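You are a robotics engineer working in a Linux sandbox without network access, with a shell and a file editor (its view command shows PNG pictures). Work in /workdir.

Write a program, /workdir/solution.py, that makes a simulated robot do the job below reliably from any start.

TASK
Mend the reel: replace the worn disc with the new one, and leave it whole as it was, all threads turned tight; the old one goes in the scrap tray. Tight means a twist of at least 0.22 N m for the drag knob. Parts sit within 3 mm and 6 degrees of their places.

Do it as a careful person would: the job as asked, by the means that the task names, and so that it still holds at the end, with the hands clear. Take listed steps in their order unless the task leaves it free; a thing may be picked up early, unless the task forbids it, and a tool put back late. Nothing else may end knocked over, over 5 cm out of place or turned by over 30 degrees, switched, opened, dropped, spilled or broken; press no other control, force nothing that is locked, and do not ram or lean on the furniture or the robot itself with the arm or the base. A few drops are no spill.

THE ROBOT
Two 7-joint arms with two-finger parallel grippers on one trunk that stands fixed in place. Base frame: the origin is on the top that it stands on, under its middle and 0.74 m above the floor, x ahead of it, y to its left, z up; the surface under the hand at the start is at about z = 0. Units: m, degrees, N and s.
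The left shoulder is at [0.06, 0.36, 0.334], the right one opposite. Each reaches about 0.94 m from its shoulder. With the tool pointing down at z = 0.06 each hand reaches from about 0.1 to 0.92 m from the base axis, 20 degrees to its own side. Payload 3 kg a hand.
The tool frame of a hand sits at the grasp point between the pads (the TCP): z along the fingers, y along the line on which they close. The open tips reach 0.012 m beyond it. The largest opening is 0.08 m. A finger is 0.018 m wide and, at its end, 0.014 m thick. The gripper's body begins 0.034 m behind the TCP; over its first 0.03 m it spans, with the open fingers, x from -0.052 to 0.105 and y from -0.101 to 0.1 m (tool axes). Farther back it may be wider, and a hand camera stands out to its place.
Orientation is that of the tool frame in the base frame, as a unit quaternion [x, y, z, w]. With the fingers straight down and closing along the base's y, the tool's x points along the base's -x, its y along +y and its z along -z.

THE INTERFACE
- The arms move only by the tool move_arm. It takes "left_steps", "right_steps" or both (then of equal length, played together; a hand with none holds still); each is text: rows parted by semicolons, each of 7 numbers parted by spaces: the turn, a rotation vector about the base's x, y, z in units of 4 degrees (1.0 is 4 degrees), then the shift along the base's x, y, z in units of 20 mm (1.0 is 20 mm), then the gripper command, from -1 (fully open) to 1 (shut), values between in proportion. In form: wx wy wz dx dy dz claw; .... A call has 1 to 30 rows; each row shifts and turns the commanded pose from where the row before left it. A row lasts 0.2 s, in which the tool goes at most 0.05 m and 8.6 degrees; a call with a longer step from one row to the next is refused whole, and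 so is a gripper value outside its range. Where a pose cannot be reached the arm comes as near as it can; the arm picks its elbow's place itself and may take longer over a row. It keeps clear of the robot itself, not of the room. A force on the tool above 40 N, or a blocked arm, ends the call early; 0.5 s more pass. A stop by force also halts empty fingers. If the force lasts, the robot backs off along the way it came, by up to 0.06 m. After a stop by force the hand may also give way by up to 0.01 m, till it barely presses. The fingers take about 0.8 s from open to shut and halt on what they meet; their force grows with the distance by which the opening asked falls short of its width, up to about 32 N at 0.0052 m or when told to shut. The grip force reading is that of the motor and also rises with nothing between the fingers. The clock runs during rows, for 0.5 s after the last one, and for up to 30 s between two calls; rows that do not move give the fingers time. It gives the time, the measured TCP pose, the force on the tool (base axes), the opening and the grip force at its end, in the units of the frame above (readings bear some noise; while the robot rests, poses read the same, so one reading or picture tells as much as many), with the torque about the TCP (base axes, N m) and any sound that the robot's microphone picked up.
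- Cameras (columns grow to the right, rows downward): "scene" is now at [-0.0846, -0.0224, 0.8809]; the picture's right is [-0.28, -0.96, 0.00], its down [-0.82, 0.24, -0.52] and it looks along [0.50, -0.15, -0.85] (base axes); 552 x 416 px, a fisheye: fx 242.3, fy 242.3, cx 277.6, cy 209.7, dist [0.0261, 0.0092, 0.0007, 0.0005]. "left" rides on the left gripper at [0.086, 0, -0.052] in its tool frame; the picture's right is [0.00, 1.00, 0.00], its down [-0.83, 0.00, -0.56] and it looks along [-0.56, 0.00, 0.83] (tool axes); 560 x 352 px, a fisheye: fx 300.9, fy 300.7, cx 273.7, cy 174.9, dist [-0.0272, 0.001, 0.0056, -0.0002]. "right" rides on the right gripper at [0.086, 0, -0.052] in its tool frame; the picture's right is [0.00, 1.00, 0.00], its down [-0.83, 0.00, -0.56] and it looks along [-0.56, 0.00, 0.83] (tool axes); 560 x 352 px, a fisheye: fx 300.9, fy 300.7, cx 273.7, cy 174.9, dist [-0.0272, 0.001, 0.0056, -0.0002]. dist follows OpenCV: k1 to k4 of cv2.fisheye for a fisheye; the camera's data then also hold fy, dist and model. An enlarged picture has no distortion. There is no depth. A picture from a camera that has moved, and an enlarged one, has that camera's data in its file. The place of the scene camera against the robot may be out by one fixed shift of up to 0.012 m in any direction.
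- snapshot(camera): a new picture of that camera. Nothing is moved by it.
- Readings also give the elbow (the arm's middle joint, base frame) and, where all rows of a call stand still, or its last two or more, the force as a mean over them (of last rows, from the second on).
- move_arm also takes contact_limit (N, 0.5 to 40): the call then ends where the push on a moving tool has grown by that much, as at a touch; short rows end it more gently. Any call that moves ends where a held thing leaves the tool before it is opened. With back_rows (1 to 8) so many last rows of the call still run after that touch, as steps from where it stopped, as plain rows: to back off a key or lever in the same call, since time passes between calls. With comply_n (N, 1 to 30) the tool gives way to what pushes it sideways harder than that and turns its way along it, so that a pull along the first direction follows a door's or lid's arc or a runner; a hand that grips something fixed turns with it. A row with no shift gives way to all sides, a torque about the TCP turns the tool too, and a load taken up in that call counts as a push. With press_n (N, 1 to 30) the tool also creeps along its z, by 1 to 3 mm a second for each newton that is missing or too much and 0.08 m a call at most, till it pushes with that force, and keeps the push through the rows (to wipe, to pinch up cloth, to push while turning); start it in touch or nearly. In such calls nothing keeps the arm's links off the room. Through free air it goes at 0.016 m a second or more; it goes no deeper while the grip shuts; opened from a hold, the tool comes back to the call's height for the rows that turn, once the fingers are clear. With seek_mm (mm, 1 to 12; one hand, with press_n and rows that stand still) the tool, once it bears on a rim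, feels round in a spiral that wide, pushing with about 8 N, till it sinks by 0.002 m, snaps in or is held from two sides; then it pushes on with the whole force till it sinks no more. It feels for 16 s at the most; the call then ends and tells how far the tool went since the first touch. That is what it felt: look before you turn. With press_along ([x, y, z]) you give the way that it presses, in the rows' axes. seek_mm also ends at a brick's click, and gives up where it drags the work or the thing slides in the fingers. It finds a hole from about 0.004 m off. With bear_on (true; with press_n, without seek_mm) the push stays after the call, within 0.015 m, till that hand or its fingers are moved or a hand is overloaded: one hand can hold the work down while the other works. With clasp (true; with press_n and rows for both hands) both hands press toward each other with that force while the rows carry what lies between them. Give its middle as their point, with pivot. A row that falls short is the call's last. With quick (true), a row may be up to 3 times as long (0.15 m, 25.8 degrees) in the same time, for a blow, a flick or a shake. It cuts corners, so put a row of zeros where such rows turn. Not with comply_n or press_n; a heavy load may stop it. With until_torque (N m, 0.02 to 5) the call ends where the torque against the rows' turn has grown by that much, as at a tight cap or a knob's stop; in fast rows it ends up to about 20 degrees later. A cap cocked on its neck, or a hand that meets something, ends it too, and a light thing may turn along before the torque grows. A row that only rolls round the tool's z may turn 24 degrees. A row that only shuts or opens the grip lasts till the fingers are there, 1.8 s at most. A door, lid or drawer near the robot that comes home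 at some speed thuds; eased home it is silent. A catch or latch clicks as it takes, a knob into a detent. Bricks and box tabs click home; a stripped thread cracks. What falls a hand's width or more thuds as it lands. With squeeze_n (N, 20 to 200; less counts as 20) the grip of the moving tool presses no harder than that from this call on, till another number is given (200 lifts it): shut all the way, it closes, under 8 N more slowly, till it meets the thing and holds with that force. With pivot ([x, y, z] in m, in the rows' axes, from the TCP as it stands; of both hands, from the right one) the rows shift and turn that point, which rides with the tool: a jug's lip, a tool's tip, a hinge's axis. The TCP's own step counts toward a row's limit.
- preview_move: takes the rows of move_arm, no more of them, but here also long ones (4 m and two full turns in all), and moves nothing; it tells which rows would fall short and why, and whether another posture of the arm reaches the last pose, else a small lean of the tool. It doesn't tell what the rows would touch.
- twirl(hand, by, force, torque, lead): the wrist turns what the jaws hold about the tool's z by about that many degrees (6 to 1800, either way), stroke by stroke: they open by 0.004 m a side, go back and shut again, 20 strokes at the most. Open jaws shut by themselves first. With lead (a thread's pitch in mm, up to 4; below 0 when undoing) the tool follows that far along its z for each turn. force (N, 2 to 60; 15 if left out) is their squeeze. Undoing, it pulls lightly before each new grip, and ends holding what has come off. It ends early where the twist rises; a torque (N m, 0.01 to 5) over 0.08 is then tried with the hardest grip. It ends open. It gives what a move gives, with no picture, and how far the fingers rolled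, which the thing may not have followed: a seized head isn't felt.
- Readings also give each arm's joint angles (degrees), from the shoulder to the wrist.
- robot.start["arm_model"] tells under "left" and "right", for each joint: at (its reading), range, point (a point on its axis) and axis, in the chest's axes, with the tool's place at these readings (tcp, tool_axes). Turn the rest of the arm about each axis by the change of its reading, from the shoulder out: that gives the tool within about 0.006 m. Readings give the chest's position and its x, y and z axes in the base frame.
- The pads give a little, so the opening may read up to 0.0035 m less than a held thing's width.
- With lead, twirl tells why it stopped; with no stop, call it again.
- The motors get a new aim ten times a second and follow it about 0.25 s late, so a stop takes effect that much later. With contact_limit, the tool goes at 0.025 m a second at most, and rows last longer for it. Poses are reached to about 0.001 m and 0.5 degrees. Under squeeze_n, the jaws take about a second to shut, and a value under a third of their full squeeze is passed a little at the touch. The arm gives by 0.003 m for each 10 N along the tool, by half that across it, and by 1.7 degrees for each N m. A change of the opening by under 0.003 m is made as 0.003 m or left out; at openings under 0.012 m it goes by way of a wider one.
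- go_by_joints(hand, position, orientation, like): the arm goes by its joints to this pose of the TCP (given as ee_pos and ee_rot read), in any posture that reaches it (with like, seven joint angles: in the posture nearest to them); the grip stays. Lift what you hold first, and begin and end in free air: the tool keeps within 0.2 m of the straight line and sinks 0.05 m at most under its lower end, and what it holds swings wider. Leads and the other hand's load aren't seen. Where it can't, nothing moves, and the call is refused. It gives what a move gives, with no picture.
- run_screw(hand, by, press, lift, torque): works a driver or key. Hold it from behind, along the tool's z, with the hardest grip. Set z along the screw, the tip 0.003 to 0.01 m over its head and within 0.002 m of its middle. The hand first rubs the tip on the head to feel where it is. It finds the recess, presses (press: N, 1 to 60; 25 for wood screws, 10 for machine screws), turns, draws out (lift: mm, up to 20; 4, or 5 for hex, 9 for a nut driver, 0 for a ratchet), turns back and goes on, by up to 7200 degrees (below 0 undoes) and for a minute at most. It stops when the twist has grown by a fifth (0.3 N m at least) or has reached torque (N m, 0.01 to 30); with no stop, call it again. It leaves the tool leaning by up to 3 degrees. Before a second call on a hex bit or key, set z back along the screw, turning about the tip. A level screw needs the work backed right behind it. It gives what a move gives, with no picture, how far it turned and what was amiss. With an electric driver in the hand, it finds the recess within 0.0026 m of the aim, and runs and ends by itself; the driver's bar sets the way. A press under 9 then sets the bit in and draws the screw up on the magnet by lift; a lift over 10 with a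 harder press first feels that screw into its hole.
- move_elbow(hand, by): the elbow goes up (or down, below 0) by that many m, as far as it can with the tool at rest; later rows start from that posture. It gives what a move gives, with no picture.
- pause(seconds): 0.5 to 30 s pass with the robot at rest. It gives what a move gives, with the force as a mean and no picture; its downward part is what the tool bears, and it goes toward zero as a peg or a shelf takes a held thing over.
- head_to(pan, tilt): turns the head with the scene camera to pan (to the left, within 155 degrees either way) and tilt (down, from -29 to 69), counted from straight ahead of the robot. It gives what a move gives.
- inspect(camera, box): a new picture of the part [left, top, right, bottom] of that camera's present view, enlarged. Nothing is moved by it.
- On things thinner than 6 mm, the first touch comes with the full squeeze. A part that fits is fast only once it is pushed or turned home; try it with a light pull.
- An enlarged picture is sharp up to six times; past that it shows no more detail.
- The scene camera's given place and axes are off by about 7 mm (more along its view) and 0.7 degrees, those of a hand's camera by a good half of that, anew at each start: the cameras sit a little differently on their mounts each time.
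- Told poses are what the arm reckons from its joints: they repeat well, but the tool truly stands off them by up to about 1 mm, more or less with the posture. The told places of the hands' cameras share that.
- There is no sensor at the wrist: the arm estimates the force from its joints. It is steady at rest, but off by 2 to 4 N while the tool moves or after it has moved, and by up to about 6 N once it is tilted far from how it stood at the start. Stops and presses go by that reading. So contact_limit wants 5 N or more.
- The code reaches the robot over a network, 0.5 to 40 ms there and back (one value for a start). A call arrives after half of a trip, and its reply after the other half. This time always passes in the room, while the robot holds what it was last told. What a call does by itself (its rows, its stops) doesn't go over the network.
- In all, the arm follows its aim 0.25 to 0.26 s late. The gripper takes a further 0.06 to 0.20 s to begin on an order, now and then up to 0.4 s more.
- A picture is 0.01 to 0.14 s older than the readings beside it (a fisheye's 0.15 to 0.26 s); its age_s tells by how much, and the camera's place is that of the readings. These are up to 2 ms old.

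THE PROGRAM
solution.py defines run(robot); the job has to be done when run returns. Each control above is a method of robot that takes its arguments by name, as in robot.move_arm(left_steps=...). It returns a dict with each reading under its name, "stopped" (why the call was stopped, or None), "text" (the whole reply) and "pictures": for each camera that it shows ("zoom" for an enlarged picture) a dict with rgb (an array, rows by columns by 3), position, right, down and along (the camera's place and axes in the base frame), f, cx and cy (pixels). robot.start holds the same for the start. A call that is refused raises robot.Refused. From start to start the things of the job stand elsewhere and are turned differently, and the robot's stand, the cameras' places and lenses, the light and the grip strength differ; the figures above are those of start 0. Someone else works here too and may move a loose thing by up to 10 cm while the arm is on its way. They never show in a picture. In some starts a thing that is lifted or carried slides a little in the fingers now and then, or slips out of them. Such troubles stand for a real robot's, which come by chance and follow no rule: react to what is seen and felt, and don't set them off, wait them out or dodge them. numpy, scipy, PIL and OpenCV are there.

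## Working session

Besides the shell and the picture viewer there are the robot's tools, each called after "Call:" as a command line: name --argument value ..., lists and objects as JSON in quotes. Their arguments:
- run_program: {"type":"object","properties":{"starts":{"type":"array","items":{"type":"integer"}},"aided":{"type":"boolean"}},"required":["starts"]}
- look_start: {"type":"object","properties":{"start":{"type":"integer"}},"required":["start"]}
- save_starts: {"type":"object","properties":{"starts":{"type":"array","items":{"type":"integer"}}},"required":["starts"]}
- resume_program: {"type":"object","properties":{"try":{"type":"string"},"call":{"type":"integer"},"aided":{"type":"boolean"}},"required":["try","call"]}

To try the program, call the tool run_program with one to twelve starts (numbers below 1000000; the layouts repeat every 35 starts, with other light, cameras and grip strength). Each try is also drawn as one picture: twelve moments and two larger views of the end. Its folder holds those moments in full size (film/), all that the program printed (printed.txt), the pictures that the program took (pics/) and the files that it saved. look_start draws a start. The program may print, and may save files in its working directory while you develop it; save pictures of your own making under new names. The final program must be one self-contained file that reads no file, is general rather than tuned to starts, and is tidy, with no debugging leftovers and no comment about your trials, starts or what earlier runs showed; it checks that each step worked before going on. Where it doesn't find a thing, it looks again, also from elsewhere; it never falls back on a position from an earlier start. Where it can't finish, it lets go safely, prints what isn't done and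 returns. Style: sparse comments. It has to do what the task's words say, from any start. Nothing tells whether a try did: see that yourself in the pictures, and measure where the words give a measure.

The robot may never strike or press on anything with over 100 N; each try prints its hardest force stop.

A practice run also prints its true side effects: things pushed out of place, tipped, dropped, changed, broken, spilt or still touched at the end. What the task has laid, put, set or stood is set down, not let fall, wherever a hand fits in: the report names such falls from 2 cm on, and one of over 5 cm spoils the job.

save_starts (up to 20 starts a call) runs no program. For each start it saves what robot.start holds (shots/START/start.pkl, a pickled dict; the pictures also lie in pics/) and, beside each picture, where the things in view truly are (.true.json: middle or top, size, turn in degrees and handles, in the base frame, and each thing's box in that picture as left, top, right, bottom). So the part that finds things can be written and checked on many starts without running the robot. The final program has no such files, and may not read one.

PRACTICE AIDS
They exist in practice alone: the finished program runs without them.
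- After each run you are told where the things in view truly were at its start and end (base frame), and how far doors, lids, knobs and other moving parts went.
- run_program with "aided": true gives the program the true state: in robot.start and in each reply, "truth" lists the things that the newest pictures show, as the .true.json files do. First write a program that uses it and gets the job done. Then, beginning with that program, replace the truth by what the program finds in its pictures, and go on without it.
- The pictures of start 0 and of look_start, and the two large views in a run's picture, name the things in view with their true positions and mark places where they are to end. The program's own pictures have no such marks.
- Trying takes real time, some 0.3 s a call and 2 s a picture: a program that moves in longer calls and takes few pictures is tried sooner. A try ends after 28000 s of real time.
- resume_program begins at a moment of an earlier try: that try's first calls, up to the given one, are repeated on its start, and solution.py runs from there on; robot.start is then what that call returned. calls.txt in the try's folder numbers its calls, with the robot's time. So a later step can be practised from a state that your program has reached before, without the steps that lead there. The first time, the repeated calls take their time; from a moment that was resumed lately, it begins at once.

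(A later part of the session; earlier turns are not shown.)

```bash
cd /workdir && cat t_v0.py && echo ------- && cat t_scene.py && echo ------- && cat t_fp.py && echo ------ && cat fake.py ft.sh && echo ----- && cat pk.py mont.py
```

```text
import pk,numpy as np,cv2,glob,os,time,sys
from mont import mont
exec(open('/workdir/src/head.py').read()+open('/workdir/src/kin.py').read()+open('/workdir/src/see.py').read())
def load(run,tag=''):
    return [d for d in (pk.load(f) for f in sorted(glob.glob(f'/workdir/runs/{run}/p*.pkl'))) if d['tag'].startswith(tag)]
def draw(v,edges,place,im=None,col=(255,0,255)):
    im=v.picture['rgb'].copy() if im is None else im
    at=v.project(edges[:,:3],place); n=v.project(edges[:,:3]+.001*edges[:,3:],place)-at; n=1j*n/abs(n)
    for a,b in zip(at,n):
        p,q=a+2j*b,a-2j*b
        if abs(a)<3000: cv2.line(im,(int(p.real*16),int(p.imag*16)),(int(q.real*16),int(q.imag*16)),col,1,cv2.LINE_AA,4)
    return im
def ortho(v,place,z,half,n=400):
    a=np.linspace(-half,half,n); X,Y=np.meshgrid(a,-a)
    return sample(v.picture['rgb'],v.project(np.c_[X.ravel(),Y.ravel(),0*X.ravel()+z],place).reshape(n,n))
def tplace(t): return np.array([*t['centre'][:2],t['yaw'],t['foot_top_z'][0],0,0.])
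RUNS=['012_start1']+[f'017_start{n}' for n in (2,3,5,6,8,9,11,13,14,18)]
rng=np.random.default_rng(0)
def tool(d,h='left'): return np.array(d['last'][h+'_ee_pos']),Rotation.from_quat(d['last'][h+'_ee_rot']).as_matrix()
def told(p): return np.array(p['position']),np.array([p[k] for k in ('right','down','along')]).T
def fingercal(d,h='left'):
    t,R=tool(d,h); c,A=told(d['pic']); c,A=(c-t)@R,R.T@A; v=View(d['pic'],c,A); st=[.0015,.0015,0,.0015,0,0]
    p,s=v.match(mirrored(FINGERTIP+[0,d['last'][h+'_opening']/2,0,0,0,0]),lattice(np.zeros(6),[.015,.015,0,.015,0,0],st),st)
    return c-p[[0,1,3]],A,s
def hview(d,m):
    t,R=tool(d,d['camera']); return View(d['pic'],t+R@m[0],R@m[1])
NAMES={KNOB:'drag knob',COLLAR:'brass collar',CRANK:'reel crank',SPOOL:'line spool',WORN:'worn disc',NEW:'new disc'}
-------
exec(open('t_v0.py').read())
ims=[]
for run in RUNS+['016_start0','016_start4','016_start7','016_start17']:
    d=[d for d in load(run,'overview')][-1]; v=View(d['pic'],*told(d['pic'])); T=d['T']; t0=time.time()
    c=np.array([.25,-.05,0,0,0,0]); tr=tplace(T['line spool'])*[1,1,1,0,0,0]+[0,0,90,0,0,0]
    r,s=v.seek(REEL,c,0.3); st=[.004,.004,1,.008,0,0]; r2,s2=v.match(REEL.edges,r[None],st)
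    o=f"{run[9:]} reel {s:.2f} {s2:.2f} {(foot(r-tr)*1000).round()} {(foot(r2-tr)*1000).round()} {r2[2]-tr[2]:.1f}"
    v.position=v.position+foot(tr-r); im=draw(v,REEL.edges,tr)
    l=tplace(T['leaflet'])+[0,0,90,0,0,0]; l[:2]=local(l,-.0965)
    for n,sh,t in (('leaf',LEAFLET,l),('tray',TRAY,np.r_[T['scrap']['top'][:2],T['scrap']['yaw'],0,0,0]),('disc',SHAPES[NEW],tplace(T['new disc']) if 'new disc' in T else c)):
        p,s=v.seek(sh,tr,0.4); o+=f" | {n} {s:.2f} {((p-t)[:2]*1000).round()} {wrap(p[2]-t[2],sh.period or 1):.0f}"; draw(v,sh.edges,p,im)
    print(o,round(time.time()-t0)); ims.append(im)
mont(ims[:12],'tmp/m.png',4,0.8)
-------
exec(open('t_v0.py').read())
import collections
good=collections.defaultdict(list); bad=collections.defaultdict(list); t0=time.time(); n=0
for run in RUNS[int(sys.argv[1])::2]:
    D=load(run); m=fingercal([d for d in D if d['tag'].startswith('stack')][0])
    for d in D:
        if not d['tag'].startswith(('table','reel')): continue
        v=hview(d,m) if d['camera']=='left' else View(d['pic'],*told(d['pic']))
        c=v.position-v.axes[:,2]*v.position[2]/v.axes[2,2]; near=np.r_[c[:2],0,0,0,0]
        for part,sh in SHAPES.items():
            p,s=v.seek(sh,near,0.12); t=d['T'].get(NAMES[part]); n+=1
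            e=abs(v.project(np.array([[0,0,.01]]),p)-v.project(np.array([[0,0,.01]]),tplace(t)))[0] if t else 999
            (good if e<(15 if d['camera']=='left' else 50) else bad)[part.name].append((round(float(s),2),run[9:]+'/'+d['file'][-8:-4]))
print((time.time()-t0)/n)
for k in good: print(k,'good',len(good[k]),sorted(good[k])[:4],'bad',sorted(bad[k])[-3:])
------
# kinematic stand-in for the robot, to test the planning offline
import pickle, json, sys, time, os, numpy as np
from scipy.spatial.transform import Rotation
sys.path.insert(0,'/workdir')
import solution as S
LAY=list(json.load(open('/workdir/layouts.json')).values()) if isinstance(json.load(open('/workdir/layouts.json')),dict) else json.load(open('/workdir/layouts.json'))
SOLID=[S.block(0,0,1,radius=0.05)]+[S.block(0.02,y,1,(0.04,0),radius=0.075) for y in (-.36,.36)]
def shuffle(T,seed):
    rng=np.random.default_rng(seed); reel=np.array(LAY[rng.integers(20)]['reel'])
    def pick(k):
        l=LAY[rng.integers(20)]; d=S.local([0,0,-l['reel'][2]],*(np.array(l[k][:2])-l['reel'][:2]))+rng.normal(0,0.008,2)
        return np.r_[S.local(reel,*d),l[k][2]-l['reel'][2]+reel[2]]
    while True:
        d,t,l=pick('disc'),pick('tray'),pick('leaf'); lb=S.block(*l[:2],1,(0.21,0.0965),l[2])
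        if min(S.flat_gap(d,b) for b in SOLID+[lb])>0.055 and min(S.flat_gap(t,b) for b in SOLID+[lb])>0.07 and d[0]>0.02 and t[0]>0: break
    for k,v in (('new disc',d),('scrap',t),('leaflet',l),('line spool',reel),('reel crank',reel),('drag knob',reel)):
        T[k]=dict(name=k,centre=[*v[:2],0],yaw=v[2])
class Fake:
    class Refused(Exception): pass
    def __init__(s,n):
        seed=int(n); n=seed%20
        s.start=pickle.load(open(f'/workdir/shots/{n}/start.pkl','rb')); T={}
        for c in ['scene','left','right']:
            for o in json.load(open(f'/workdir/shots/{n}/pics/000_{c}.true.json'))['things']: T.setdefault(o['name'],o)
        if seed>=20: shuffle(T,seed)
        s.start['truth']=list(T.values()); s.st={k:v for k,v in s.start.items() if k not in('pictures','truth')}; s.st['text']=''
        s.C={h:S.Chain(s.start['arm_model'][h],np.array(s.start['chest position'])) for h in ('left','right')}
    def sim(s,k):
        h='left' if 'left_steps' in k else 'right'
        rows=np.array([[float(v) for v in r.split()] for r in k[h+'_steps'].split(';')])
        p=np.array(s.st[h+'_ee_pos']); R=Rotation.from_quat(s.st[h+'_ee_rot']); P=[]
        for r in rows:
            n=int(max(np.linalg.norm(r[:3])/2,np.linalg.norm(r[3:6])/1))+1
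            for i in range(n):
                p=p+r[3:6]*0.02/n; R=Rotation.from_rotvec(r[:3]*4/n,degrees=True)*R; x=R.as_matrix()[:,0]
                P.append([*p,np.degrees(np.arctan2(x[1],x[0])),np.degrees(np.arcsin(x[2]))])
        Q,m=s.C[h].follow(np.radians(s.st[h+'_joint angles']),np.array(P)[None])
        return h,p,R,Q[0,-1],m.max(),rows
    def move_arm(s,**k):
        h,p,R,q,m,rows=s.sim(k)
        assert len(rows)<=30 and np.linalg.norm(rows[:,3:6],axis=1).max()<2.5
        s.st.update({h+'_ee_pos':p.round(4).tolist(),h+'_ee_rot':R.as_quat().tolist(),h+'_joint angles':np.degrees(q).tolist()}); s.st['time_s']+=0.2*len(rows)+0.5
        return dict(s.st)
    def preview_move(s,**k):
        r=s.sim(k); assert len(r[5])<=30
        return {'text':'every row is in reach' if r[4]<0.004 else 'short'}
    def go_by_joints(s,hand,position,orientation,like):
        s.st.update({hand+'_ee_pos':np.round(position,4).tolist(),hand+'_ee_rot':orientation,hand+'_joint angles':like}); s.st['time_s']+=3; s.nj+=1
        return dict(s.st)
    nj=0
    def head_to(s,**k): return dict(s.st)
    def inspect(s,**k): return {'text':''}
    snapshot=inspect

def draw(B,f):
    import cv2
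    X,Y=np.meshgrid(np.arange(0.62,-0.12,-0.002),np.arange(0.45,-0.52,-0.002),indexing='ij'); P=np.stack([X,Y],-1)
    im=np.full(X.shape+(3,),230,np.uint8)
    for b in sorted(B.blocks()+B.mast+[b for a in B.arms for b in a.foot],key=lambda b:b[2]):
        im[S.flat_gap(P,b)<=0.001]=(200-min(b[2],0.3)*600,100,min(b[2],0.3)*800)
    for a in B.arms:
        for b in a.chain.balls(a.joints,S.hand_balls(0.04)): cv2.circle(im,(int((0.45-b[1])/0.002),int((0.62-b[0])/0.002)),int(b[3]/0.002),(170,170,170),1)
    cv2.imwrite(f,im)
def debug_plan():
    p0=S.Bench.reach
    def plan(s,arm,goals,opening,costs=0,without=()):
        try: return p0(s,arm,goals,opening,costs,without)
        except S.OutOfReach:
            import traceback
            r=s.rank(arm,np.array(goals,float),np.zeros(len(goals))+costs,S.hand_balls(opening),s.blocks(without)) if len(goals) else []
            print('   fail',arm.name,[f.name for f in traceback.extract_stack()][2:-1],arm.held and arm.held.name,[getattr(w,'name',w) for w in without],'goals',len(goals),'ranked',len(r),arm.pose.round(3).tolist(),r[0][0][0].round(3).tolist() if r else '')
            raise
    S.Bench.reach=plan
if __name__=='__main__':
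    S.Arm.grips=lambda s,p:True
    S.Job.inhand=lambda *a:None
    t0=S.Job.true; debug_plan()
    S.Job.true=lambda s,n: next((v for p,v in s.bench.loose.items() if S.NAMES[p]==n),None) if any(S.NAMES[p]==n for p in s.bench.loose) else t0(s,n)
    pk=S.Job.pick
    def pick(s,arm,part,*a_):
        B=s.bench
        if rng.random()<0.25 and part not in moved:
            for _ in range(50):
                a=rng.random()*7; p=B.loose[part][:2]+rng.uniform(0.04,0.1)*np.array([np.cos(a),np.sin(a)])
                if min(S.flat_gap(p,b) for b in B.blocks([part])+SOLID+[S.block(*B.tray[:2],1,S.TRAY_HALF,B.tray[2])])>part.radius+0.02+0.04*(part is S.CRANK):
                    B.loose[part][:2]=p; moved.append(part); break
        return pk(s,arm,part,*a_)
    S.Job.pick=pick
    for n in sys.argv[1:]:
        rng=np.random.default_rng(int(n)); moved=[]
        os.makedirs(f'/workdir/tmp/f{n}',exist_ok=True); os.chdir(f'/workdir/tmp/f{n}')
        t=time.time(); F=Fake(n); J=S.Job(S.Log(F)); e='ok'
        try: J.run()
        except S.Trouble as x: e=x
        draw(J.bench,'end.png')
        print(n,e,round(time.time()-t),round(F.st['time_s']),'gbj',F.nj,[l.strip() for l in open('log.txt') if 'RELAY' in l],flush=True)
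export OMP_NUM_THREADS=1 OPENBLAS_NUM_THREADS=1
(python3 fake.py $(seq $1 2 $2) > tmp/a.txt 2>&1 &  python3 fake.py $(seq $(($1+1)) 2 $2) > tmp/b.txt 2>&1; wait); cat tmp/a.txt tmp/b.txt | grep -v 'ok.*\[\]' | sed "s/'rest_of_job', //; s/'pick', 'pick'/pick/"; tail -1 tmp/a.txt
-----
import pickle,glob,cv2,sys,numpy as np
def load(f):
    d=pickle.load(open(f,'rb')); d['pic']['rgb']=cv2.imdecode(d['pic']['rgb'],1); d['file']=f
    d['T']={t['name']:t for t in d.get('truth') or []}
    return d
def pics(run,tag=''):
    for f in sorted(glob.glob(f'/workdir/runs/{run}*/p*.pkl')):
        d=load(f)
        if d['tag'].startswith(tag): yield d
def label(d,im=None):
    im=(d['pic']['rgb'] if im is None else im).copy(); cv2.putText(im,d['file'].split('/')[-2][:3]+' '+d['file'][-8:-4]+' '+d['tag'],(4,24),0,0.8,(255,0,255),2); return im
if __name__=='__main__':
    from mont import mont
    mont([label(d) for d in pics(sys.argv[1],sys.argv[2])][:30],'tmp/m.png',int(sys.argv[3]),float(sys.argv[4]))
import sys
from PIL import Image, ImageDraw
def mont(files,out,cols=3,scale=1.0,label=True):
    ims=[Image.open(f).convert('RGB') if isinstance(f,str) else Image.fromarray(f) for f in files]
    ims=[i.resize((int(i.width*scale),int(i.height*scale)),Image.LANCZOS) for i in ims]
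    w=max(i.width for i in ims);h=max(i.height for i in ims)
    rows=(len(ims)+cols-1)//cols
    M=Image.new('RGB',(w*cols,h*rows))
    for k,i in enumerate(ims):
        M.paste(i,(w*(k%cols),h*(k//cols)))
        if label and isinstance(files[k],str):
            ImageDraw.Draw(M).text((w*(k%cols)+3,h*(k//cols)+3),files[k].replace('runs/','').replace('pics/','').replace('.png',''),fill=(255,255,0))
    M.save(out)
if __name__=='__main__':
    mont(sys.argv[4:],sys.argv[1],int(sys.argv[2]),float(sys.argv[3]))
```

```bash
cd /workdir && ls runs | tail -30 && nproc && free -g && cat runs/017_start2/log.txt | cut -c1-260 | head -90
```

```text
002_start0
003_start6
004_start6
005_start6
006_start6
007_start6
008_start1
009_start1
010_start1
011_start1
012_start1
013_start1
014_start1
015_start1
016_start0
016_start17
016_start4
016_start7
017_start11
017_start13
017_start14
017_start18
017_start2
017_start3
017_start5
017_start6
017_start8
017_start9
018_start13
2
               total        used        free      shared  buff/cache   available
Mem:               3           0           3           0           0           3
Swap:              0           0           0
      TRUTH new disc [0.462, -0.243, 0.005] y115.0 t0; line spool [0.297, -0.127, 0.058] y-45.0 t0; reel crank [0.297, -0.127, 0.091] y-45.0 t0; brass collar [0.297, -0.127, 0.092] y-45.0 t0; drag knob [0.297, -0.127, 0.109] y-45.0 t0; scrap [0.144, 0.111, 0.0
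#1 head_ l pan=-15 tilt=69 t1.4 [0.485 0.0099 0.3351] [180.0 0.0 0.0] F[0.0 -0.1 0.0] Tz0.0 o0.08 g0.2 
#2 snapshot camera=scene 
#3 inspect camera=scene box=[153, 85, 403, 335] 
#4 preview_move 16r every row is in reach
#5 move_ r 19r t6.5 [0.2793 -0.5802 0.4403] [149.9 0.2 -0.2] F[0.3 -0.5 0.4] Tz0.09 o0.08 g0.1 
#6 inspect camera=scene box=[153, 85, 403, 335] 
#7 inspect camera=scene box=[223, 155, 333, 265] 
>> allot [('new disc', [0.462, -0.243, 115.0]), ('spool', [0.54, 0.32, 180.0]), ('crank', [0.32, -0.3, 45.0]), ('drag knob', [0.12, -0.16, 45.0]), ('brass collar', [0.4, -0.3, 135.0])]
#8 move_ l 2r t9.9 [0.4851 0.01 0.3351] [180.0 0.0 0.0] F[-0.1 -0.3 0.1] Tz-0.02 o0.056 g0.0 
#9 preview_move 25r every row is in reach
#10 move_ l 20r t15.5 [0.2971 -0.1276 0.1602] [-165.1 -0.0 0.1] F[-0.7 0.6 -0.7] Tz0.01 o0.056 g0.1 
      TRUTH scrap tray [0.144, 0.111, 0.011] y-49.0 t0
#11 move_ l 2r t16.4 [0.2971 -0.1276 0.1604] [-165.1 -0.0 0.0] F[-0.7 0.6 -0.6] Tz0.0 o0.056 g0.2 
#12 inspect camera=left box=[144, 40, 404, 300] 
#13 move_ l 17r t20.4 [0.2964 -0.1267 0.1906] [74.8 -0.2 0.0] F[-1.1 1.0 -0.4] Tz-0.22 o0.056 g0.1 
#14 inspect camera=left box=[144, 40, 404, 300] 
#15 move_ l 18r t24.6 [0.2967 -0.1271 0.1495] [-45.2 0.2 -0.1] F[-0.5 0.5 -0.4] Tz0.27 o0.056 g0.1 
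#16 inspect camera=left box=[144, 40, 404, 300] 
#17 move_ l 11r contact_limit=8 t27.4 [0.297 -0.1271 0.1178] [-45.2 0.2 -0.1] F[-0.2 1.6 -0.7] Tz0.21 o0.056 g0.0 
#18 move_ l 3r squeeze_n=25 t29.7 [0.2968 -0.1273 0.1178] [-45.2 0.2 -0.1] F[-2.1 4.4 4.1] Tz0.08 o0.0397 g20.4 
#19 move_ l 10r t33.0 [0.2969 -0.127 0.1185] [-165.3 0.2 0.0] F[0.4 -0.7 -3.1] Tz0.1 o0.0397 g20.6 
      TRUTH brass collar [0.297, -0.127, 0.093] y-45.0 t0; drag knob [0.297, -0.127, 0.11] y-165.0 t0
>> pivot [-0.0634, -0.1789]
#20 move_ l 2r t33.9 [0.2969 -0.127 0.1185] [-165.3 0.2 0.0] F[2.3 -4.5 -13.3] Tz0.11 o0.0397 g19.9 
#21 move_ l 2r t36.3 [0.2967 -0.1271 0.1172] [-165.3 0.2 0.0] F[0.5 0.8 0.2] Tz0.15 o0.0538 g0.1 
#22 move_ l 11r t39.0 [0.297 -0.1266 0.1191] [-45.4 -0.3 -0.0] F[-0.4 2.3 -0.9] Tz0.1 o0.0538 g0.0 
#23 move_ l 3r squeeze_n=25 t40.7 [0.2965 -0.127 0.1189] [-45.2 -0.3 -0.0] F[-1.3 1.0 -0.1] Tz0.06 o0.0397 g23.0 
#24 move_ l 10r t44.0 [0.2968 -0.1271 0.1196] [-164.9 -0.2 0.1] F[-0.6 2.4 -0.7] Tz-0.06 o0.0397 g22.8 
      TRUTH drag knob [0.297, -0.127, 0.111] y75.0 t0
>> pivot [-0.3789, -0.1366]
#25 move_ l 2r t45.0 [0.2968 -0.1271 0.1196] [-164.9 -0.2 0.1] F[1.1 -1.7 -10.5] Tz-0.07 o0.0397 g22.0 
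#26 move_ l 2r t47.7 [0.2971 -0.1272 0.1183] [-165.1 -0.2 0.1] F[-0.8 0.9 1.0] Tz-0.03 o0.0538 g0.1 
#27 move_ l 11r t50.5 [0.2965 -0.1273 0.1203] [-45.4 0.3 0.0] F[1.2 0.4 -0.3] Tz-0.14 o0.0538 g0.2 
#28 move_ l 3r squeeze_n=25 t52.2 [0.2967 -0.127 0.1202] [-44.9 0.3 0.0] F[1.1 1.7 -0.1] Tz-0.1 o0.0397 g22.6 
#29 move_ l 10r t54.8 [0.297 -0.127 0.1208] [-165.1 0.2 0.0] F[-0.7 1.3 1.1] Tz0.01 o0.0397 g21.9 
      TRUTH drag knob [0.297, -0.127, 0.111] y-45.0 t0
>> pivot [-0.15, -0.0866]
#30 move_ l 2r t55.7 [0.297 -0.127 0.1208] [-165.3 0.2 0.0] F[1.3 -2.3 -8.4] Tz0.01 o0.0397 g22.3 
#31 move_ l 2r t57.5 [0.297 -0.127 0.1208] [-165.3 0.2 0.0] F[0.0 1.8 0.7] Tz-0.01 o0.0538 g0.1 
#32 move_ l 11r t60.2 [0.2975 -0.127 0.1216] [-45.6 -0.0 -0.1] F[-2.1 0.4 0.1] Tz0.06 o0.0538 g0.1 
#33 move_ l 3r squeeze_n=25 t61.9 [0.297 -0.1274 0.1215] [-45.0 0.0 0.0] F[0.1 0.6 -0.1] Tz0.12 o0.0397 g21.7 
#34 move_ l 10r t64.5 [0.2967 -0.1272 0.1218] [-164.8 0.1 0.1] F[-4.7 1.4 0.9] Tz0.01 o0.0397 g22.3 
      TRUTH drag knob [0.297, -0.127, 0.112] y-165.0 t0
>> pivot [-0.0923, -0.2134]
#35 move_ l 2r t65.4 [0.2967 -0.1272 0.1218] [-164.8 0.1 0.1] F[-3.0 -2.3 -8.6] Tz0.0 o0.0397 g22.2 
#36 move_ l 2r t67.0 [0.2967 -0.1272 0.1218] [-165.1 0.1 0.1] F[-0.1 0.8 0.3] Tz-0.02 o0.0538 g0.0 
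#37 move_ l 11r t69.7 [0.2974 -0.1274 0.1221] [-45.4 -0.1 0.0] F[-1.2 1.8 -0.6] Tz0.07 o0.0538 g0.0 
#38 move_ l 3r squeeze_n=25 t71.5 [0.2969 -0.1273 0.1219] [-45.0 -0.0 -0.1] F[-1.3 0.8 -0.4] Tz-0.09 o0.0397 g20.3 
#39 move_ l 10r t74.0 [0.2966 -0.1273 0.1227] [-165.1 -0.0 0.0] F[-0.9 0.6 -0.4] Tz0.02 o0.0397 g20.5 
      TRUTH drag knob [0.297, -0.127, 0.113] y75.0 t0
>> pivot [-0.25, -0.2134]
#40 move_ l 2r t74.9 [0.2966 -0.1272 0.1227] [-165.2 -0.0 0.0] F[1.2 -3.2 -10.1] Tz0.03 o0.0397 g20.2 
#41 move_ l 2r t76.5 [0.2966 -0.1273 0.1226] [-165.2 -0.0 0.0] F[-0.6 0.7 -0.9] Tz-0.01 o0.0538 g0.0 
#42 move_ l 11r t79.2 [0.297 -0.127 0.1224] [-45.5 0.1 -0.0] F[-0.9 -0.1 -1.0] Tz0.09 o0.0538 g0.2 
#43 move_ l 3r squeeze_n=25 t81.0 [0.2967 -0.1273 0.1223] [-45.1 0.1 -0.0] F[0.4 0.8 -2.0] Tz0.1 o0.0397 g22.1 
#44 move_ l 10r t83.5 [0.2968 -0.1272 0.123] [-164.9 0.2 0.0] F[-0.9 1.6 -0.1] Tz-0.03 o0.0397 g22.4 
      TRUTH drag knob [0.297, -0.127, 0.113] y-45.0 t0
>> pivot [-0.2211, -0.2789]
#45 move_ l 2r t84.5 [0.2967 -0.1272 0.123] [-165.1 0.2 0.0] F[1.0 -1.8 -9.3] Tz0.02 o0.0397 g22.0 
#46 move_ l 2r t86.2 [0.2967 -0.1272 0.1229] [-165.1 0.2 0.0] F[-0.6 2.4 -0.2] Tz0.0 o0.0538 g0.0 
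#47 move_ l 11r t89.0 [0.2973 -0.127 0.1231] [-45.5 -0.1 0.0] F[0.3 0.0 -0.4] Tz0.01 o0.0538 g0.1 
#48 move_ l 3r squeeze_n=25 t90.7 [0.2968 -0.1272 0.1228] [-45.0 -0.1 -0.1] F[-0.3 1.7 -0.6] Tz-0.01 o0.0397 g21.8 
#49 move_ l 10r t93.2 [0.2968 -0.1271 0.1234] [-164.8 -0.1 -0.0] F[0.3 0.6 -0.1] Tz0.05 o0.0397 g21.8 
      TRUTH drag knob [0.297, -0.127, 0.114] y-165.0 t0
>> pivot [-0.1711, -0.15]
#50 move_ l 2r t94.2 [0.2968 -0.1271 0.1234] [-164.8 -0.1 -0.0] F[2.1 -3.0 -9.4] Tz0.1 o0.0397 g22.1 
#51 move_ l 2r t96.0 [0.2968 -0.1272 0.1234] [-164.8 -0.1 -0.0] F[0.5 1.1 0.0] Tz0.08 o0.0538 g0.0 
#52 move_ l 11r t98.7 [0.2971 -0.127 0.1236] [-45.4 0.1 0.1] F[-0.1 1.1 -0.3] Tz0.17 o0.0538 g0.0 
#53 move_ l 3r squeeze_n=25 t100.9 [0.297 -0.127 0.1235] [-44.9 0.3 0.0] F[-1.3 1.0 -0.1] Tz0.17 o0.0397 g20.2 
#54 move_ l 10r t103.5 [0.2967 -0.1272 0.1243] [-164.9 0.2 0.1] F[-2.3 0.8 -1.5] Tz-0.1 o0.0397 g20.9 
      TRUTH drag knob [0.297, -0.127, 0.115] y75.0 t0
>> pivot [-0.2077, -0.0134]
#55 move_ l 2r t104.4 [0.2967 -0.1272 0.1243] [-164.9 0.2 0.0] F[-0.1 -2.3 -11.0] Tz-0.08 o0.0397 g20.5 
#56 move_ l 2r t106.0 [0.2968 -0.1272 0.1242] [-165.1 0.2 0.1] F[-1.3 2.1 -1.8] Tz-0.11 o0.0538 g0.0 
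#57 move_ l 11r t108.7 [0.2965 -0.1268 0.1244] [-45.5 0.1 -0.0] F[-0.4 1.6 -0.2] Tz0.17 o0.0538 g0.0 
#58 move_ l 3r squeeze_n=25 t110.8 [0.2965 -0.1267 0.1242] [-45.1 0.1 -0.0] F[-1.0 1.4 -0.9] Tz0.16 o0.0397 g20.1 
#59 move_ l 10r t113.3 [0.2974 -0.1269 0.125] [-164.8 -0.0 0.0] F[1.6 -2.3 -1.3] Tz0.06 o0.0397 g20.7 
      TRUTH drag knob [0.297, -0.127, 0.115] y-45.0 t0
>> pivot [-0.1077, -0.0598]
#60 move_ l 2r t114.3 [0.2973 -0.1269 0.125] [-164.8 0.0 -0.1] F[3.3 -6.2 -10.7] Tz0.06 o0.0397 g20.3 
#61 move_ l 2r t115.8 [0.2974 -0.1269 0.1249] [-164.6 0.1 0.0] F[0.2 0.2 -1.0] Tz0.12 o0.0538 g0.0 
#62 move_ l 11r t118.6 [0.2973 -0.1267 0.125] [-45.4 0.1 -0.1] F[-1.8 0.8 -0.8] Tz0.13 o0.0538 g0.0 
#63 move_ l 3r squeeze_n=25 t120.3 [0.2969 -0.1273 0.1248] [-44.9 0.1 -0.1] F[-1.2 0.5 -1.4] Tz0.12 o0.0397 g21.9 
#64 move_ l 10r t122.8 [0.2969 -0.1269 0.1254] [-164.9 0.3 0.2] F[-0.6 1.5 -1.2] Tz0.01 o0.0397 g22.1 
      TRUTH drag knob [0.297, -0.127, 0.116] y-165.0 t0
>> pivot [0.0155, -0.1]
#65 move_ l 2r t123.8 [0.2969 -0.1269 0.1303] [-165.2 0.2 0.1] F[-0.2 1.3 -1.7] Tz-0.03 o0.0397 g21.8 
      TRUTH drag knob [0.297, -0.127, 0.121] y-165.0 t0
#66 move_ l 6r contact_limit=10 t125.5 [0.2968 -0.1272 0.1479] [-165.2 0.2 0.1] F[-2.0 1.4 -1.0] Tz-0.06 o0.0397 g22.5 
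```

View /workdir/start0/pics/000_scene.png

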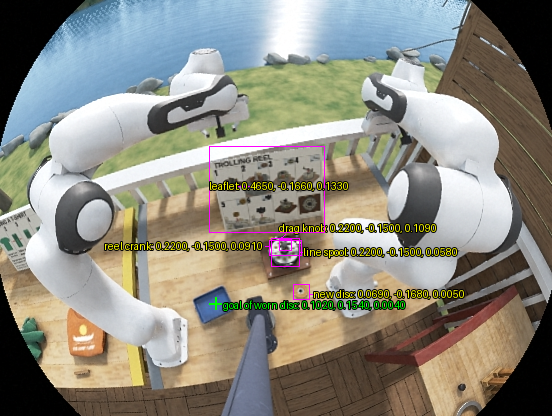

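```bash
cd /workdir && cat runs/017_start2/log.txt | grep -v TRUTH | grep -v preview | grep -v inspect | cut -c1-200 | sed -n 78,200p
```

```text
>> down drag knob 0.8
#76 move_ l 2r t144.7 [0.1197 -0.1601 0.0213] [135.1 -0.1 0.0] F[0.1 0.9 -1.9] Tz0.15 o0.0477 g0.0 
#77 move_ l 8r t146.8 [0.1201 -0.1602 0.0814] [135.1 -0.1 0.0] F[-1.7 -0.6 0.0] Tz-0.08 o0.0477 g0.1 
#79 move_ l 2r t148.2 [0.12 -0.1603 0.0813] [135.1 -0.1 0.0] F[-1.8 -0.8 -0.1] Tz-0.08 o0.0326 g0.0 
#81 move_ l 21r t153.8 [0.2967 -0.1273 0.1426] [-165.2 0.2 -0.1] F[0.4 0.8 -1.6] Tz0.14 o0.0326 g0.0 
#83 move_ l 14r contact_limit=8 t157.2 [0.2973 -0.1275 0.1014] [-165.2 0.1 -0.1] F[-0.6 1.6 -0.4] Tz0.25 o0.0326 g0.0 
>> lower True
#84 move_ l 3r squeeze_n=30 t158.9 [0.2973 -0.1275 0.1014] [-165.2 0.1 -0.1] F[-0.7 1.3 -0.4] Tz0.25 o0.0195 g30.0 
>> inhand gripped brass collar [0.4, 0.4] foot -0.4 tilt 0 yaw 120 err [0.3, -0.5, 0.4]
#86 move_ l 10r contact_limit=15 t161.5 [0.2965 -0.1268 0.1435] [-165.2 0.1 -0.1] F[-1.0 0.8 -0.1] Tz-0.13 o0.0195 g29.5 
>> inhand lifted brass collar [0.5, 0.1] foot -0.5 tilt 0 yaw 120 err [-0.5, 0.2, 0.5]
#89 move_ l 19r t167.2 [0.4 -0.2801 0.0749] [-180.0 0.1 0.1] F[0.1 0.5 -0.2] Tz0.11 o0.0192 g29.3 
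#90 move_ l 4r contact_limit=8 t170.0 [0.3994 -0.2798 0.0242] [-180.0 0.1 0.1] F[-0.8 0.8 -0.3] Tz0.11 o0.0192 g29.3 
>> inhand carried brass collar [0.4, 0.2] foot -0.2 tilt 0 yaw 120 err [-0.6, 0.2, 0.2]
#92 move_ l 16r contact_limit=5 t173.8 [0.4003 -0.2805 0.0142] [-180.0 0.1 0.1] F[-0.4 -0.4 -1.3] Tz0.07 o0.0192 g29.0 stopped in row 16 (left hand): the force on the tool changed by as much as was as
>> down brass collar 0.2
#93 move_ l 2r t174.9 [0.4003 -0.2805 0.0142] [-180.0 0.1 0.1] F[-0.7 -0.7 -1.2] Tz0.08 o0.0282 g0.0 
#94 move_ l 8r t177.1 [0.4004 -0.2799 0.0746] [-180.0 0.1 0.1] F[-0.3 0.1 0.0] Tz0.02 o0.0282 g0.0 
#96 move_ l 2r t178.3 [0.4003 -0.2799 0.0745] [-180.0 0.1 0.1] F[-0.1 0.2 -0.2] Tz0.01 o0.0362 g0.1 
#98 move_ l 20r t183.6 [0.297 -0.1278 0.1427] [135.1 -0.2 -0.2] F[-1.1 1.0 0.8] Tz0.07 o0.0362 g0.0 
#100 move_ l 16r contact_limit=8 t187.4 [0.2972 -0.1274 0.0918] [135.1 -0.2 -0.2] F[-0.6 1.9 0.7] Tz0.29 o0.0362 g0.1 
>> lower True
#101 move_ l 3r squeeze_n=30 t188.9 [0.2972 -0.1274 0.0918] [135.1 -0.2 -0.2] F[-0.6 2.0 0.7] Tz0.3 o0.0243 g29.8 
>> inhand gripped crank [0.4, -0.1] foot -0.0 tilt 0 yaw -180 err [0.2, -0.4, 0.0]
#103 move_ l 12r contact_limit=15 t191.9 [0.297 -0.1274 0.1425] [135.1 -0.2 -0.2] F[-0.7 1.1 -1.4] Tz0.05 o0.0243 g30.1 
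>> inhand lifted crank [0.3, -0.3] foot 0.3 tilt 0 yaw -180 err [0.0, -0.4, -0.3]
#106 move_ l 15r t196.8 [0.2997 -0.2997 0.073] [135.1 -0.2 -0.2] F[-0.1 0.9 0.0] Tz0.07 o0.0243 g30.1 
#107 move_ l 4r contact_limit=8 t199.5 [0.3003 -0.3 0.0238] [135.1 -0.2 -0.2] F[0.4 0.8 -0.5] Tz0.31 o0.0243 g30.3 
>> inhand carried crank [0.2, 0.2] foot -0.0 tilt 0 yaw -180 err [0.3, -0.0, 0.0]
#109 move_ l 16r contact_limit=5 t203.1 [0.3004 -0.301 0.0136] [135.1 -0.2 -0.2] F[-0.8 0.5 -0.3] Tz0.28 o0.0243 g29.6 stopped in row 15 (left hand): the force on the tool changed by as much as was as
>> down crank -0.2
#110 move_ l 2r t204.2 [0.3006 -0.2998 0.0137] [135.1 -0.2 -0.2] F[-0.6 0.0 -1.5] Tz0.17 o0.0323 g0.1 
#111 move_ l 8r t206.4 [0.3006 -0.3004 0.074] [135.1 -0.0 0.3] F[-0.4 1.3 -1.3] Tz-0.07 o0.0323 g0.1 
#113 move_ l 2r t207.6 [0.3005 -0.3004 0.0739] [135.1 -0.0 0.3] F[-0.5 1.4 -1.4] Tz-0.06 o0.0442 g0.0 
#115 move_ l 23r t213.4 [0.2968 -0.1268 0.1682] [-164.9 -0.0 0.0] F[-0.4 0.6 1.2] Tz0.27 o0.0442 g0.1 
#117 move_ l 26r contact_limit=8 t219.2 [0.2969 -0.1263 0.0785] [-164.9 -0.0 0.0] F[-0.2 0.2 0.4] Tz0.27 o0.0442 g0.1 
>> lower True
#118 move_ l 3r squeeze_n=30 t220.8 [0.2969 -0.1264 0.0786] [-164.9 -0.0 0.0] F[-1.0 0.7 0.4] Tz0.26 o0.0336 g30.2 
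>> inhand gripped spool [0.1, 0.6] foot -1.1 tilt 0 yaw 120 err [-0.1, 0.6, 1.1]
#120 move_ l 20r contact_limit=15 t225.4 [0.2968 -0.1262 0.1693] [-164.9 -0.0 0.0] F[0.3 1.3 -2.5] Tz0.04 o0.0336 g30.8 
>> inhand lifted spool [-0.2, -0.1] foot -0.8 tilt 0 yaw 120 err [-0.2, 0.8, 0.8]
#123 move_ l 23r t233.5 [0.4215 0.3023 0.3948] [-164.9 -0.0 0.0] F[-1.2 -0.3 -1.5] Tz0.05 o0.0336 g30.4 
#124 go_by l hand=left position=[0.5399999999999999 0.3200000000000006 0.19] orientation=[-0.3826834323650897 0.9238795325112867 0.0 -0.0] like=[-77.86517129927424 12.549228026913323 81.76212991905521
#126 move_ l 15r t238.7 [0.5208 0.3351 0.2182] [-135.2 -0.0 0.0] F[-0.6 0.5 -1.6] Tz0.14 o0.0336 g30.8 stops so far: 2 the hardest at 80 N | stopped in row 9 (left hand): the force on the tool passed 
#128 move_ l 16r t242.5 [0.5274 0.3363 0.2182] [179.8 -0.1 0.0] F[1.2 0.9 0.6] Tz-0.02 o0.0336 g30.4 stops so far: 3 the hardest at 80 N | stopped in row 11 (left hand): the force on the tool passed i
#130 move_ l 5r t246.4 [0.5275 0.3356 0.2597] [179.9 -0.2 0.0] F[0.6 0.4 -1.9] Tz-0.13 o0.0336 g30.1 stops so far: 3 the hardest at 80 N
#131 go_by_joints {'hand': 'left', 'position': [0.5274, 0.3363, 0.2182], 'orientation': [6.123233995736766e-17, 1.0, 0.0, -0.0], 'like': [-89.75879073728444, 46.26985253099385, 95.88957683207197, 137.
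#133 move_ l 28r t252.7 [0.5012 0.2839 0.2181] [180.0 -0.1 0.1] F[-2.4 1.1 3.4] Tz-0.12 o0.0336 g29.9 stops so far: 4 the hardest at 129 N | stopped in row 23 (left hand): the force on the tool passed
#135 move_ l 19r t255.2 [0.5151 0.296 0.2182] [179.9 -0.1 0.0] F[-1.7 0.2 -1.4] Tz0.12 o0.0333 g29.7 stops so far: 5 the hardest at 129 N | stopped in row 5 (left hand): the force on the tool passed i
#137 move_ l 18r t259.3 [0.5408 0.3001 0.2181] [135.3 0.0 0.0] F[-1.2 0.2 3.8] Tz0.05 o0.0336 g30.9 stops so far: 6 the hardest at 129 N | stopped in row 13 (left hand): the force on the tool passed i
#139 move_ l 12r t262.0 [0.5431 0.3045 0.2181] [135.3 0.0 0.0] F[-1.7 0.9 1.3] Tz0.23 o0.0333 g30.0 stops so far: 7 the hardest at 129 N | stopped in row 7 (left hand): the force on the tool passed it
#141 move_ l 8r t266.4 [0.5224 0.3565 0.3541] [135.3 0.0 0.0] F[-0.6 0.5 -2.0] Tz0.08 o0.0333 g29.8 stops so far: 7 the hardest at 129 N
#142 go_by_joints {'hand': 'left', 'position': [0.5431, 0.3045, 0.2181], 'orientation': [0.7071067811865475, 0.7071067811865475, 0.0, 0.0], 'like': [-82.4246484016272, 44.24951542457225, 92.8636416798
#144 move_ l 30r t273.7 [0.5007 0.0652 0.3848] [90.2 -0.3 -0.0] F[-0.6 1.3 -0.2] Tz0.04 o0.0333 g30.1 stops so far: 7 the hardest at 129 N
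#145 move_ l 18r t277.1 [0.5403 0.2803 0.2183] [90.0 0.1 -0.1] F[-2.5 -0.1 0.2] Tz0.02 o0.0333 g30.2 stops so far: 8 the hardest at 129 N | stopped in row 15 (left hand): the force on the tool passed 
#147 move_ l 11r t280.0 [0.541 0.2811 0.2182] [90.0 0.0 0.0] F[-0.5 1.1 -0.7] Tz-0.03 o0.0333 g30.2 stops so far: 9 the hardest at 129 N | stopped in row 6 (left hand): the force on the tool passed it
>> TROUBLE the left arm finds no clear way
```

```bash
cd /workdir && grep -h -B3 -A6 "left the tool" runs/017_start*/log.txt | cut -c1-330 | head -60; ls runs/017_start2 | head -20; cat runs/017_start2/printed.txt | head; ls tmp | head -80
```

```text
#84 inspect camera=left box=[154, 112, 394, 352] 
>> inhand lifted brass collar [-0.1, -0.2] foot 0.5 tilt 0 yaw 90 err [-0.1, 0.8, 0.5]
#85 preview_move 19r every row is in reach
#86 move_ l 24r t159.8 [0.3998 0.0409 0.0769] [135.1 -0.1 -0.2] F[-0.6 -2.5 -0.8] Tz-0.04 o0.0051 g0.2 stopped in row 22 (left hand): the held thing left the tool; the commanded pose is now the measured one
      TRUTH brass collar [0.395, 0.025, 0.005] y-117.0 t0
>> TROUBLE the brass collar left the fingers
--
      TRUTH worn disc [0.27, -0.05, 0.033] y-90.0 t0
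>> inhand lifted spool [-0.2, -0.2] foot -0.7 tilt 1 yaw 90 err [-0.2, 0.8, 0.7]
#122 preview_move 19r every row is in reach
#123 move_ l 27r t231.7 [0.4268 0.2176 0.1879] [-164.3 0.2 -0.4] F[0.2 0.4 0.6] Tz0.06 o0.0 g21.2 stopped in row 13 (left hand): the held thing left the tool; the commanded pose is now the measured one
      TRUTH line spool [0.389, 0.188, 0.02] y-121.0 t0; leaflet [0.528, -0.035, 0.133] y-104.0 t0
>> TROUBLE the spool left the fingers
--
#99 move_ l 3r squeeze_n=30 t193.2 [0.2973 -0.1271 0.101] [-164.9 -0.0 0.2] F[-0.9 -2.6 1.3] Tz0.12 o0.0194 g31.9 stops so far: 6 the hardest at 86 N
#100 inspect camera=left box=[154, 112, 394, 352] 
>> inhand gripped brass collar [0.3, -0.2] foot -0.0 tilt 0 yaw 120 err [0.3, -0.1, 0.0]
#101 move_ l 10r contact_limit=15 t195.4 [0.2976 -0.1272 0.1431] [-164.9 -0.0 0.1] F[-1.4 -1.2 -0.8] Tz-0.23 o0.0 g24.8 stops so far: 6 the hardest at 86 N | stopped in row 10 (left hand): the held thing left the tool; the commanded pose is now the measured one
      TRUTH brass collar [0.296, -0.127, 0.093] y-54.0 t0
#102 inspect camera=left box=[154, 112, 394, 352] 
>> inhand stuck brass collar [1.5, -0.6] foot -42.1 tilt 0 yaw 111 err [0.0, 0.0, 0.0]
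>> TROUBLE lift
calls.txt
film
film.png
log.txt
p0002.pkl
p0003.pkl
p0006.pkl
p0007.pkl
p0012.pkl
p0014.pkl
p0016.pkl
p0067.pkl
p0074.pkl
p0078.pkl
p0082.pkl
p0085.pkl
p0087.pkl
p0091.pkl
p0095.pkl
p0099.pkl
TROUBLE 147 the left arm finds no clear way
a.txt
b.txt
cal6.npy
f0
f1
f10
f11
f12
f13
f14
f15
f16
f17
f18
f19
f2
f20
f21
f22
f23
f24
f25
f26
f27
f28
f29
f3
f30
f31
f32
f33
f34
f35
f36
f37
f38
f39
f4
f40
f41
f42
f43
f44
f45
f46
f47
f48
f49
f5
f50
f51
f52
f53
f54
f55
f56
f57
f58
f59
f6
f7
f8
f9
ft.txt
log.txt
m.png
mounts.pkl
sol_keep.py
```

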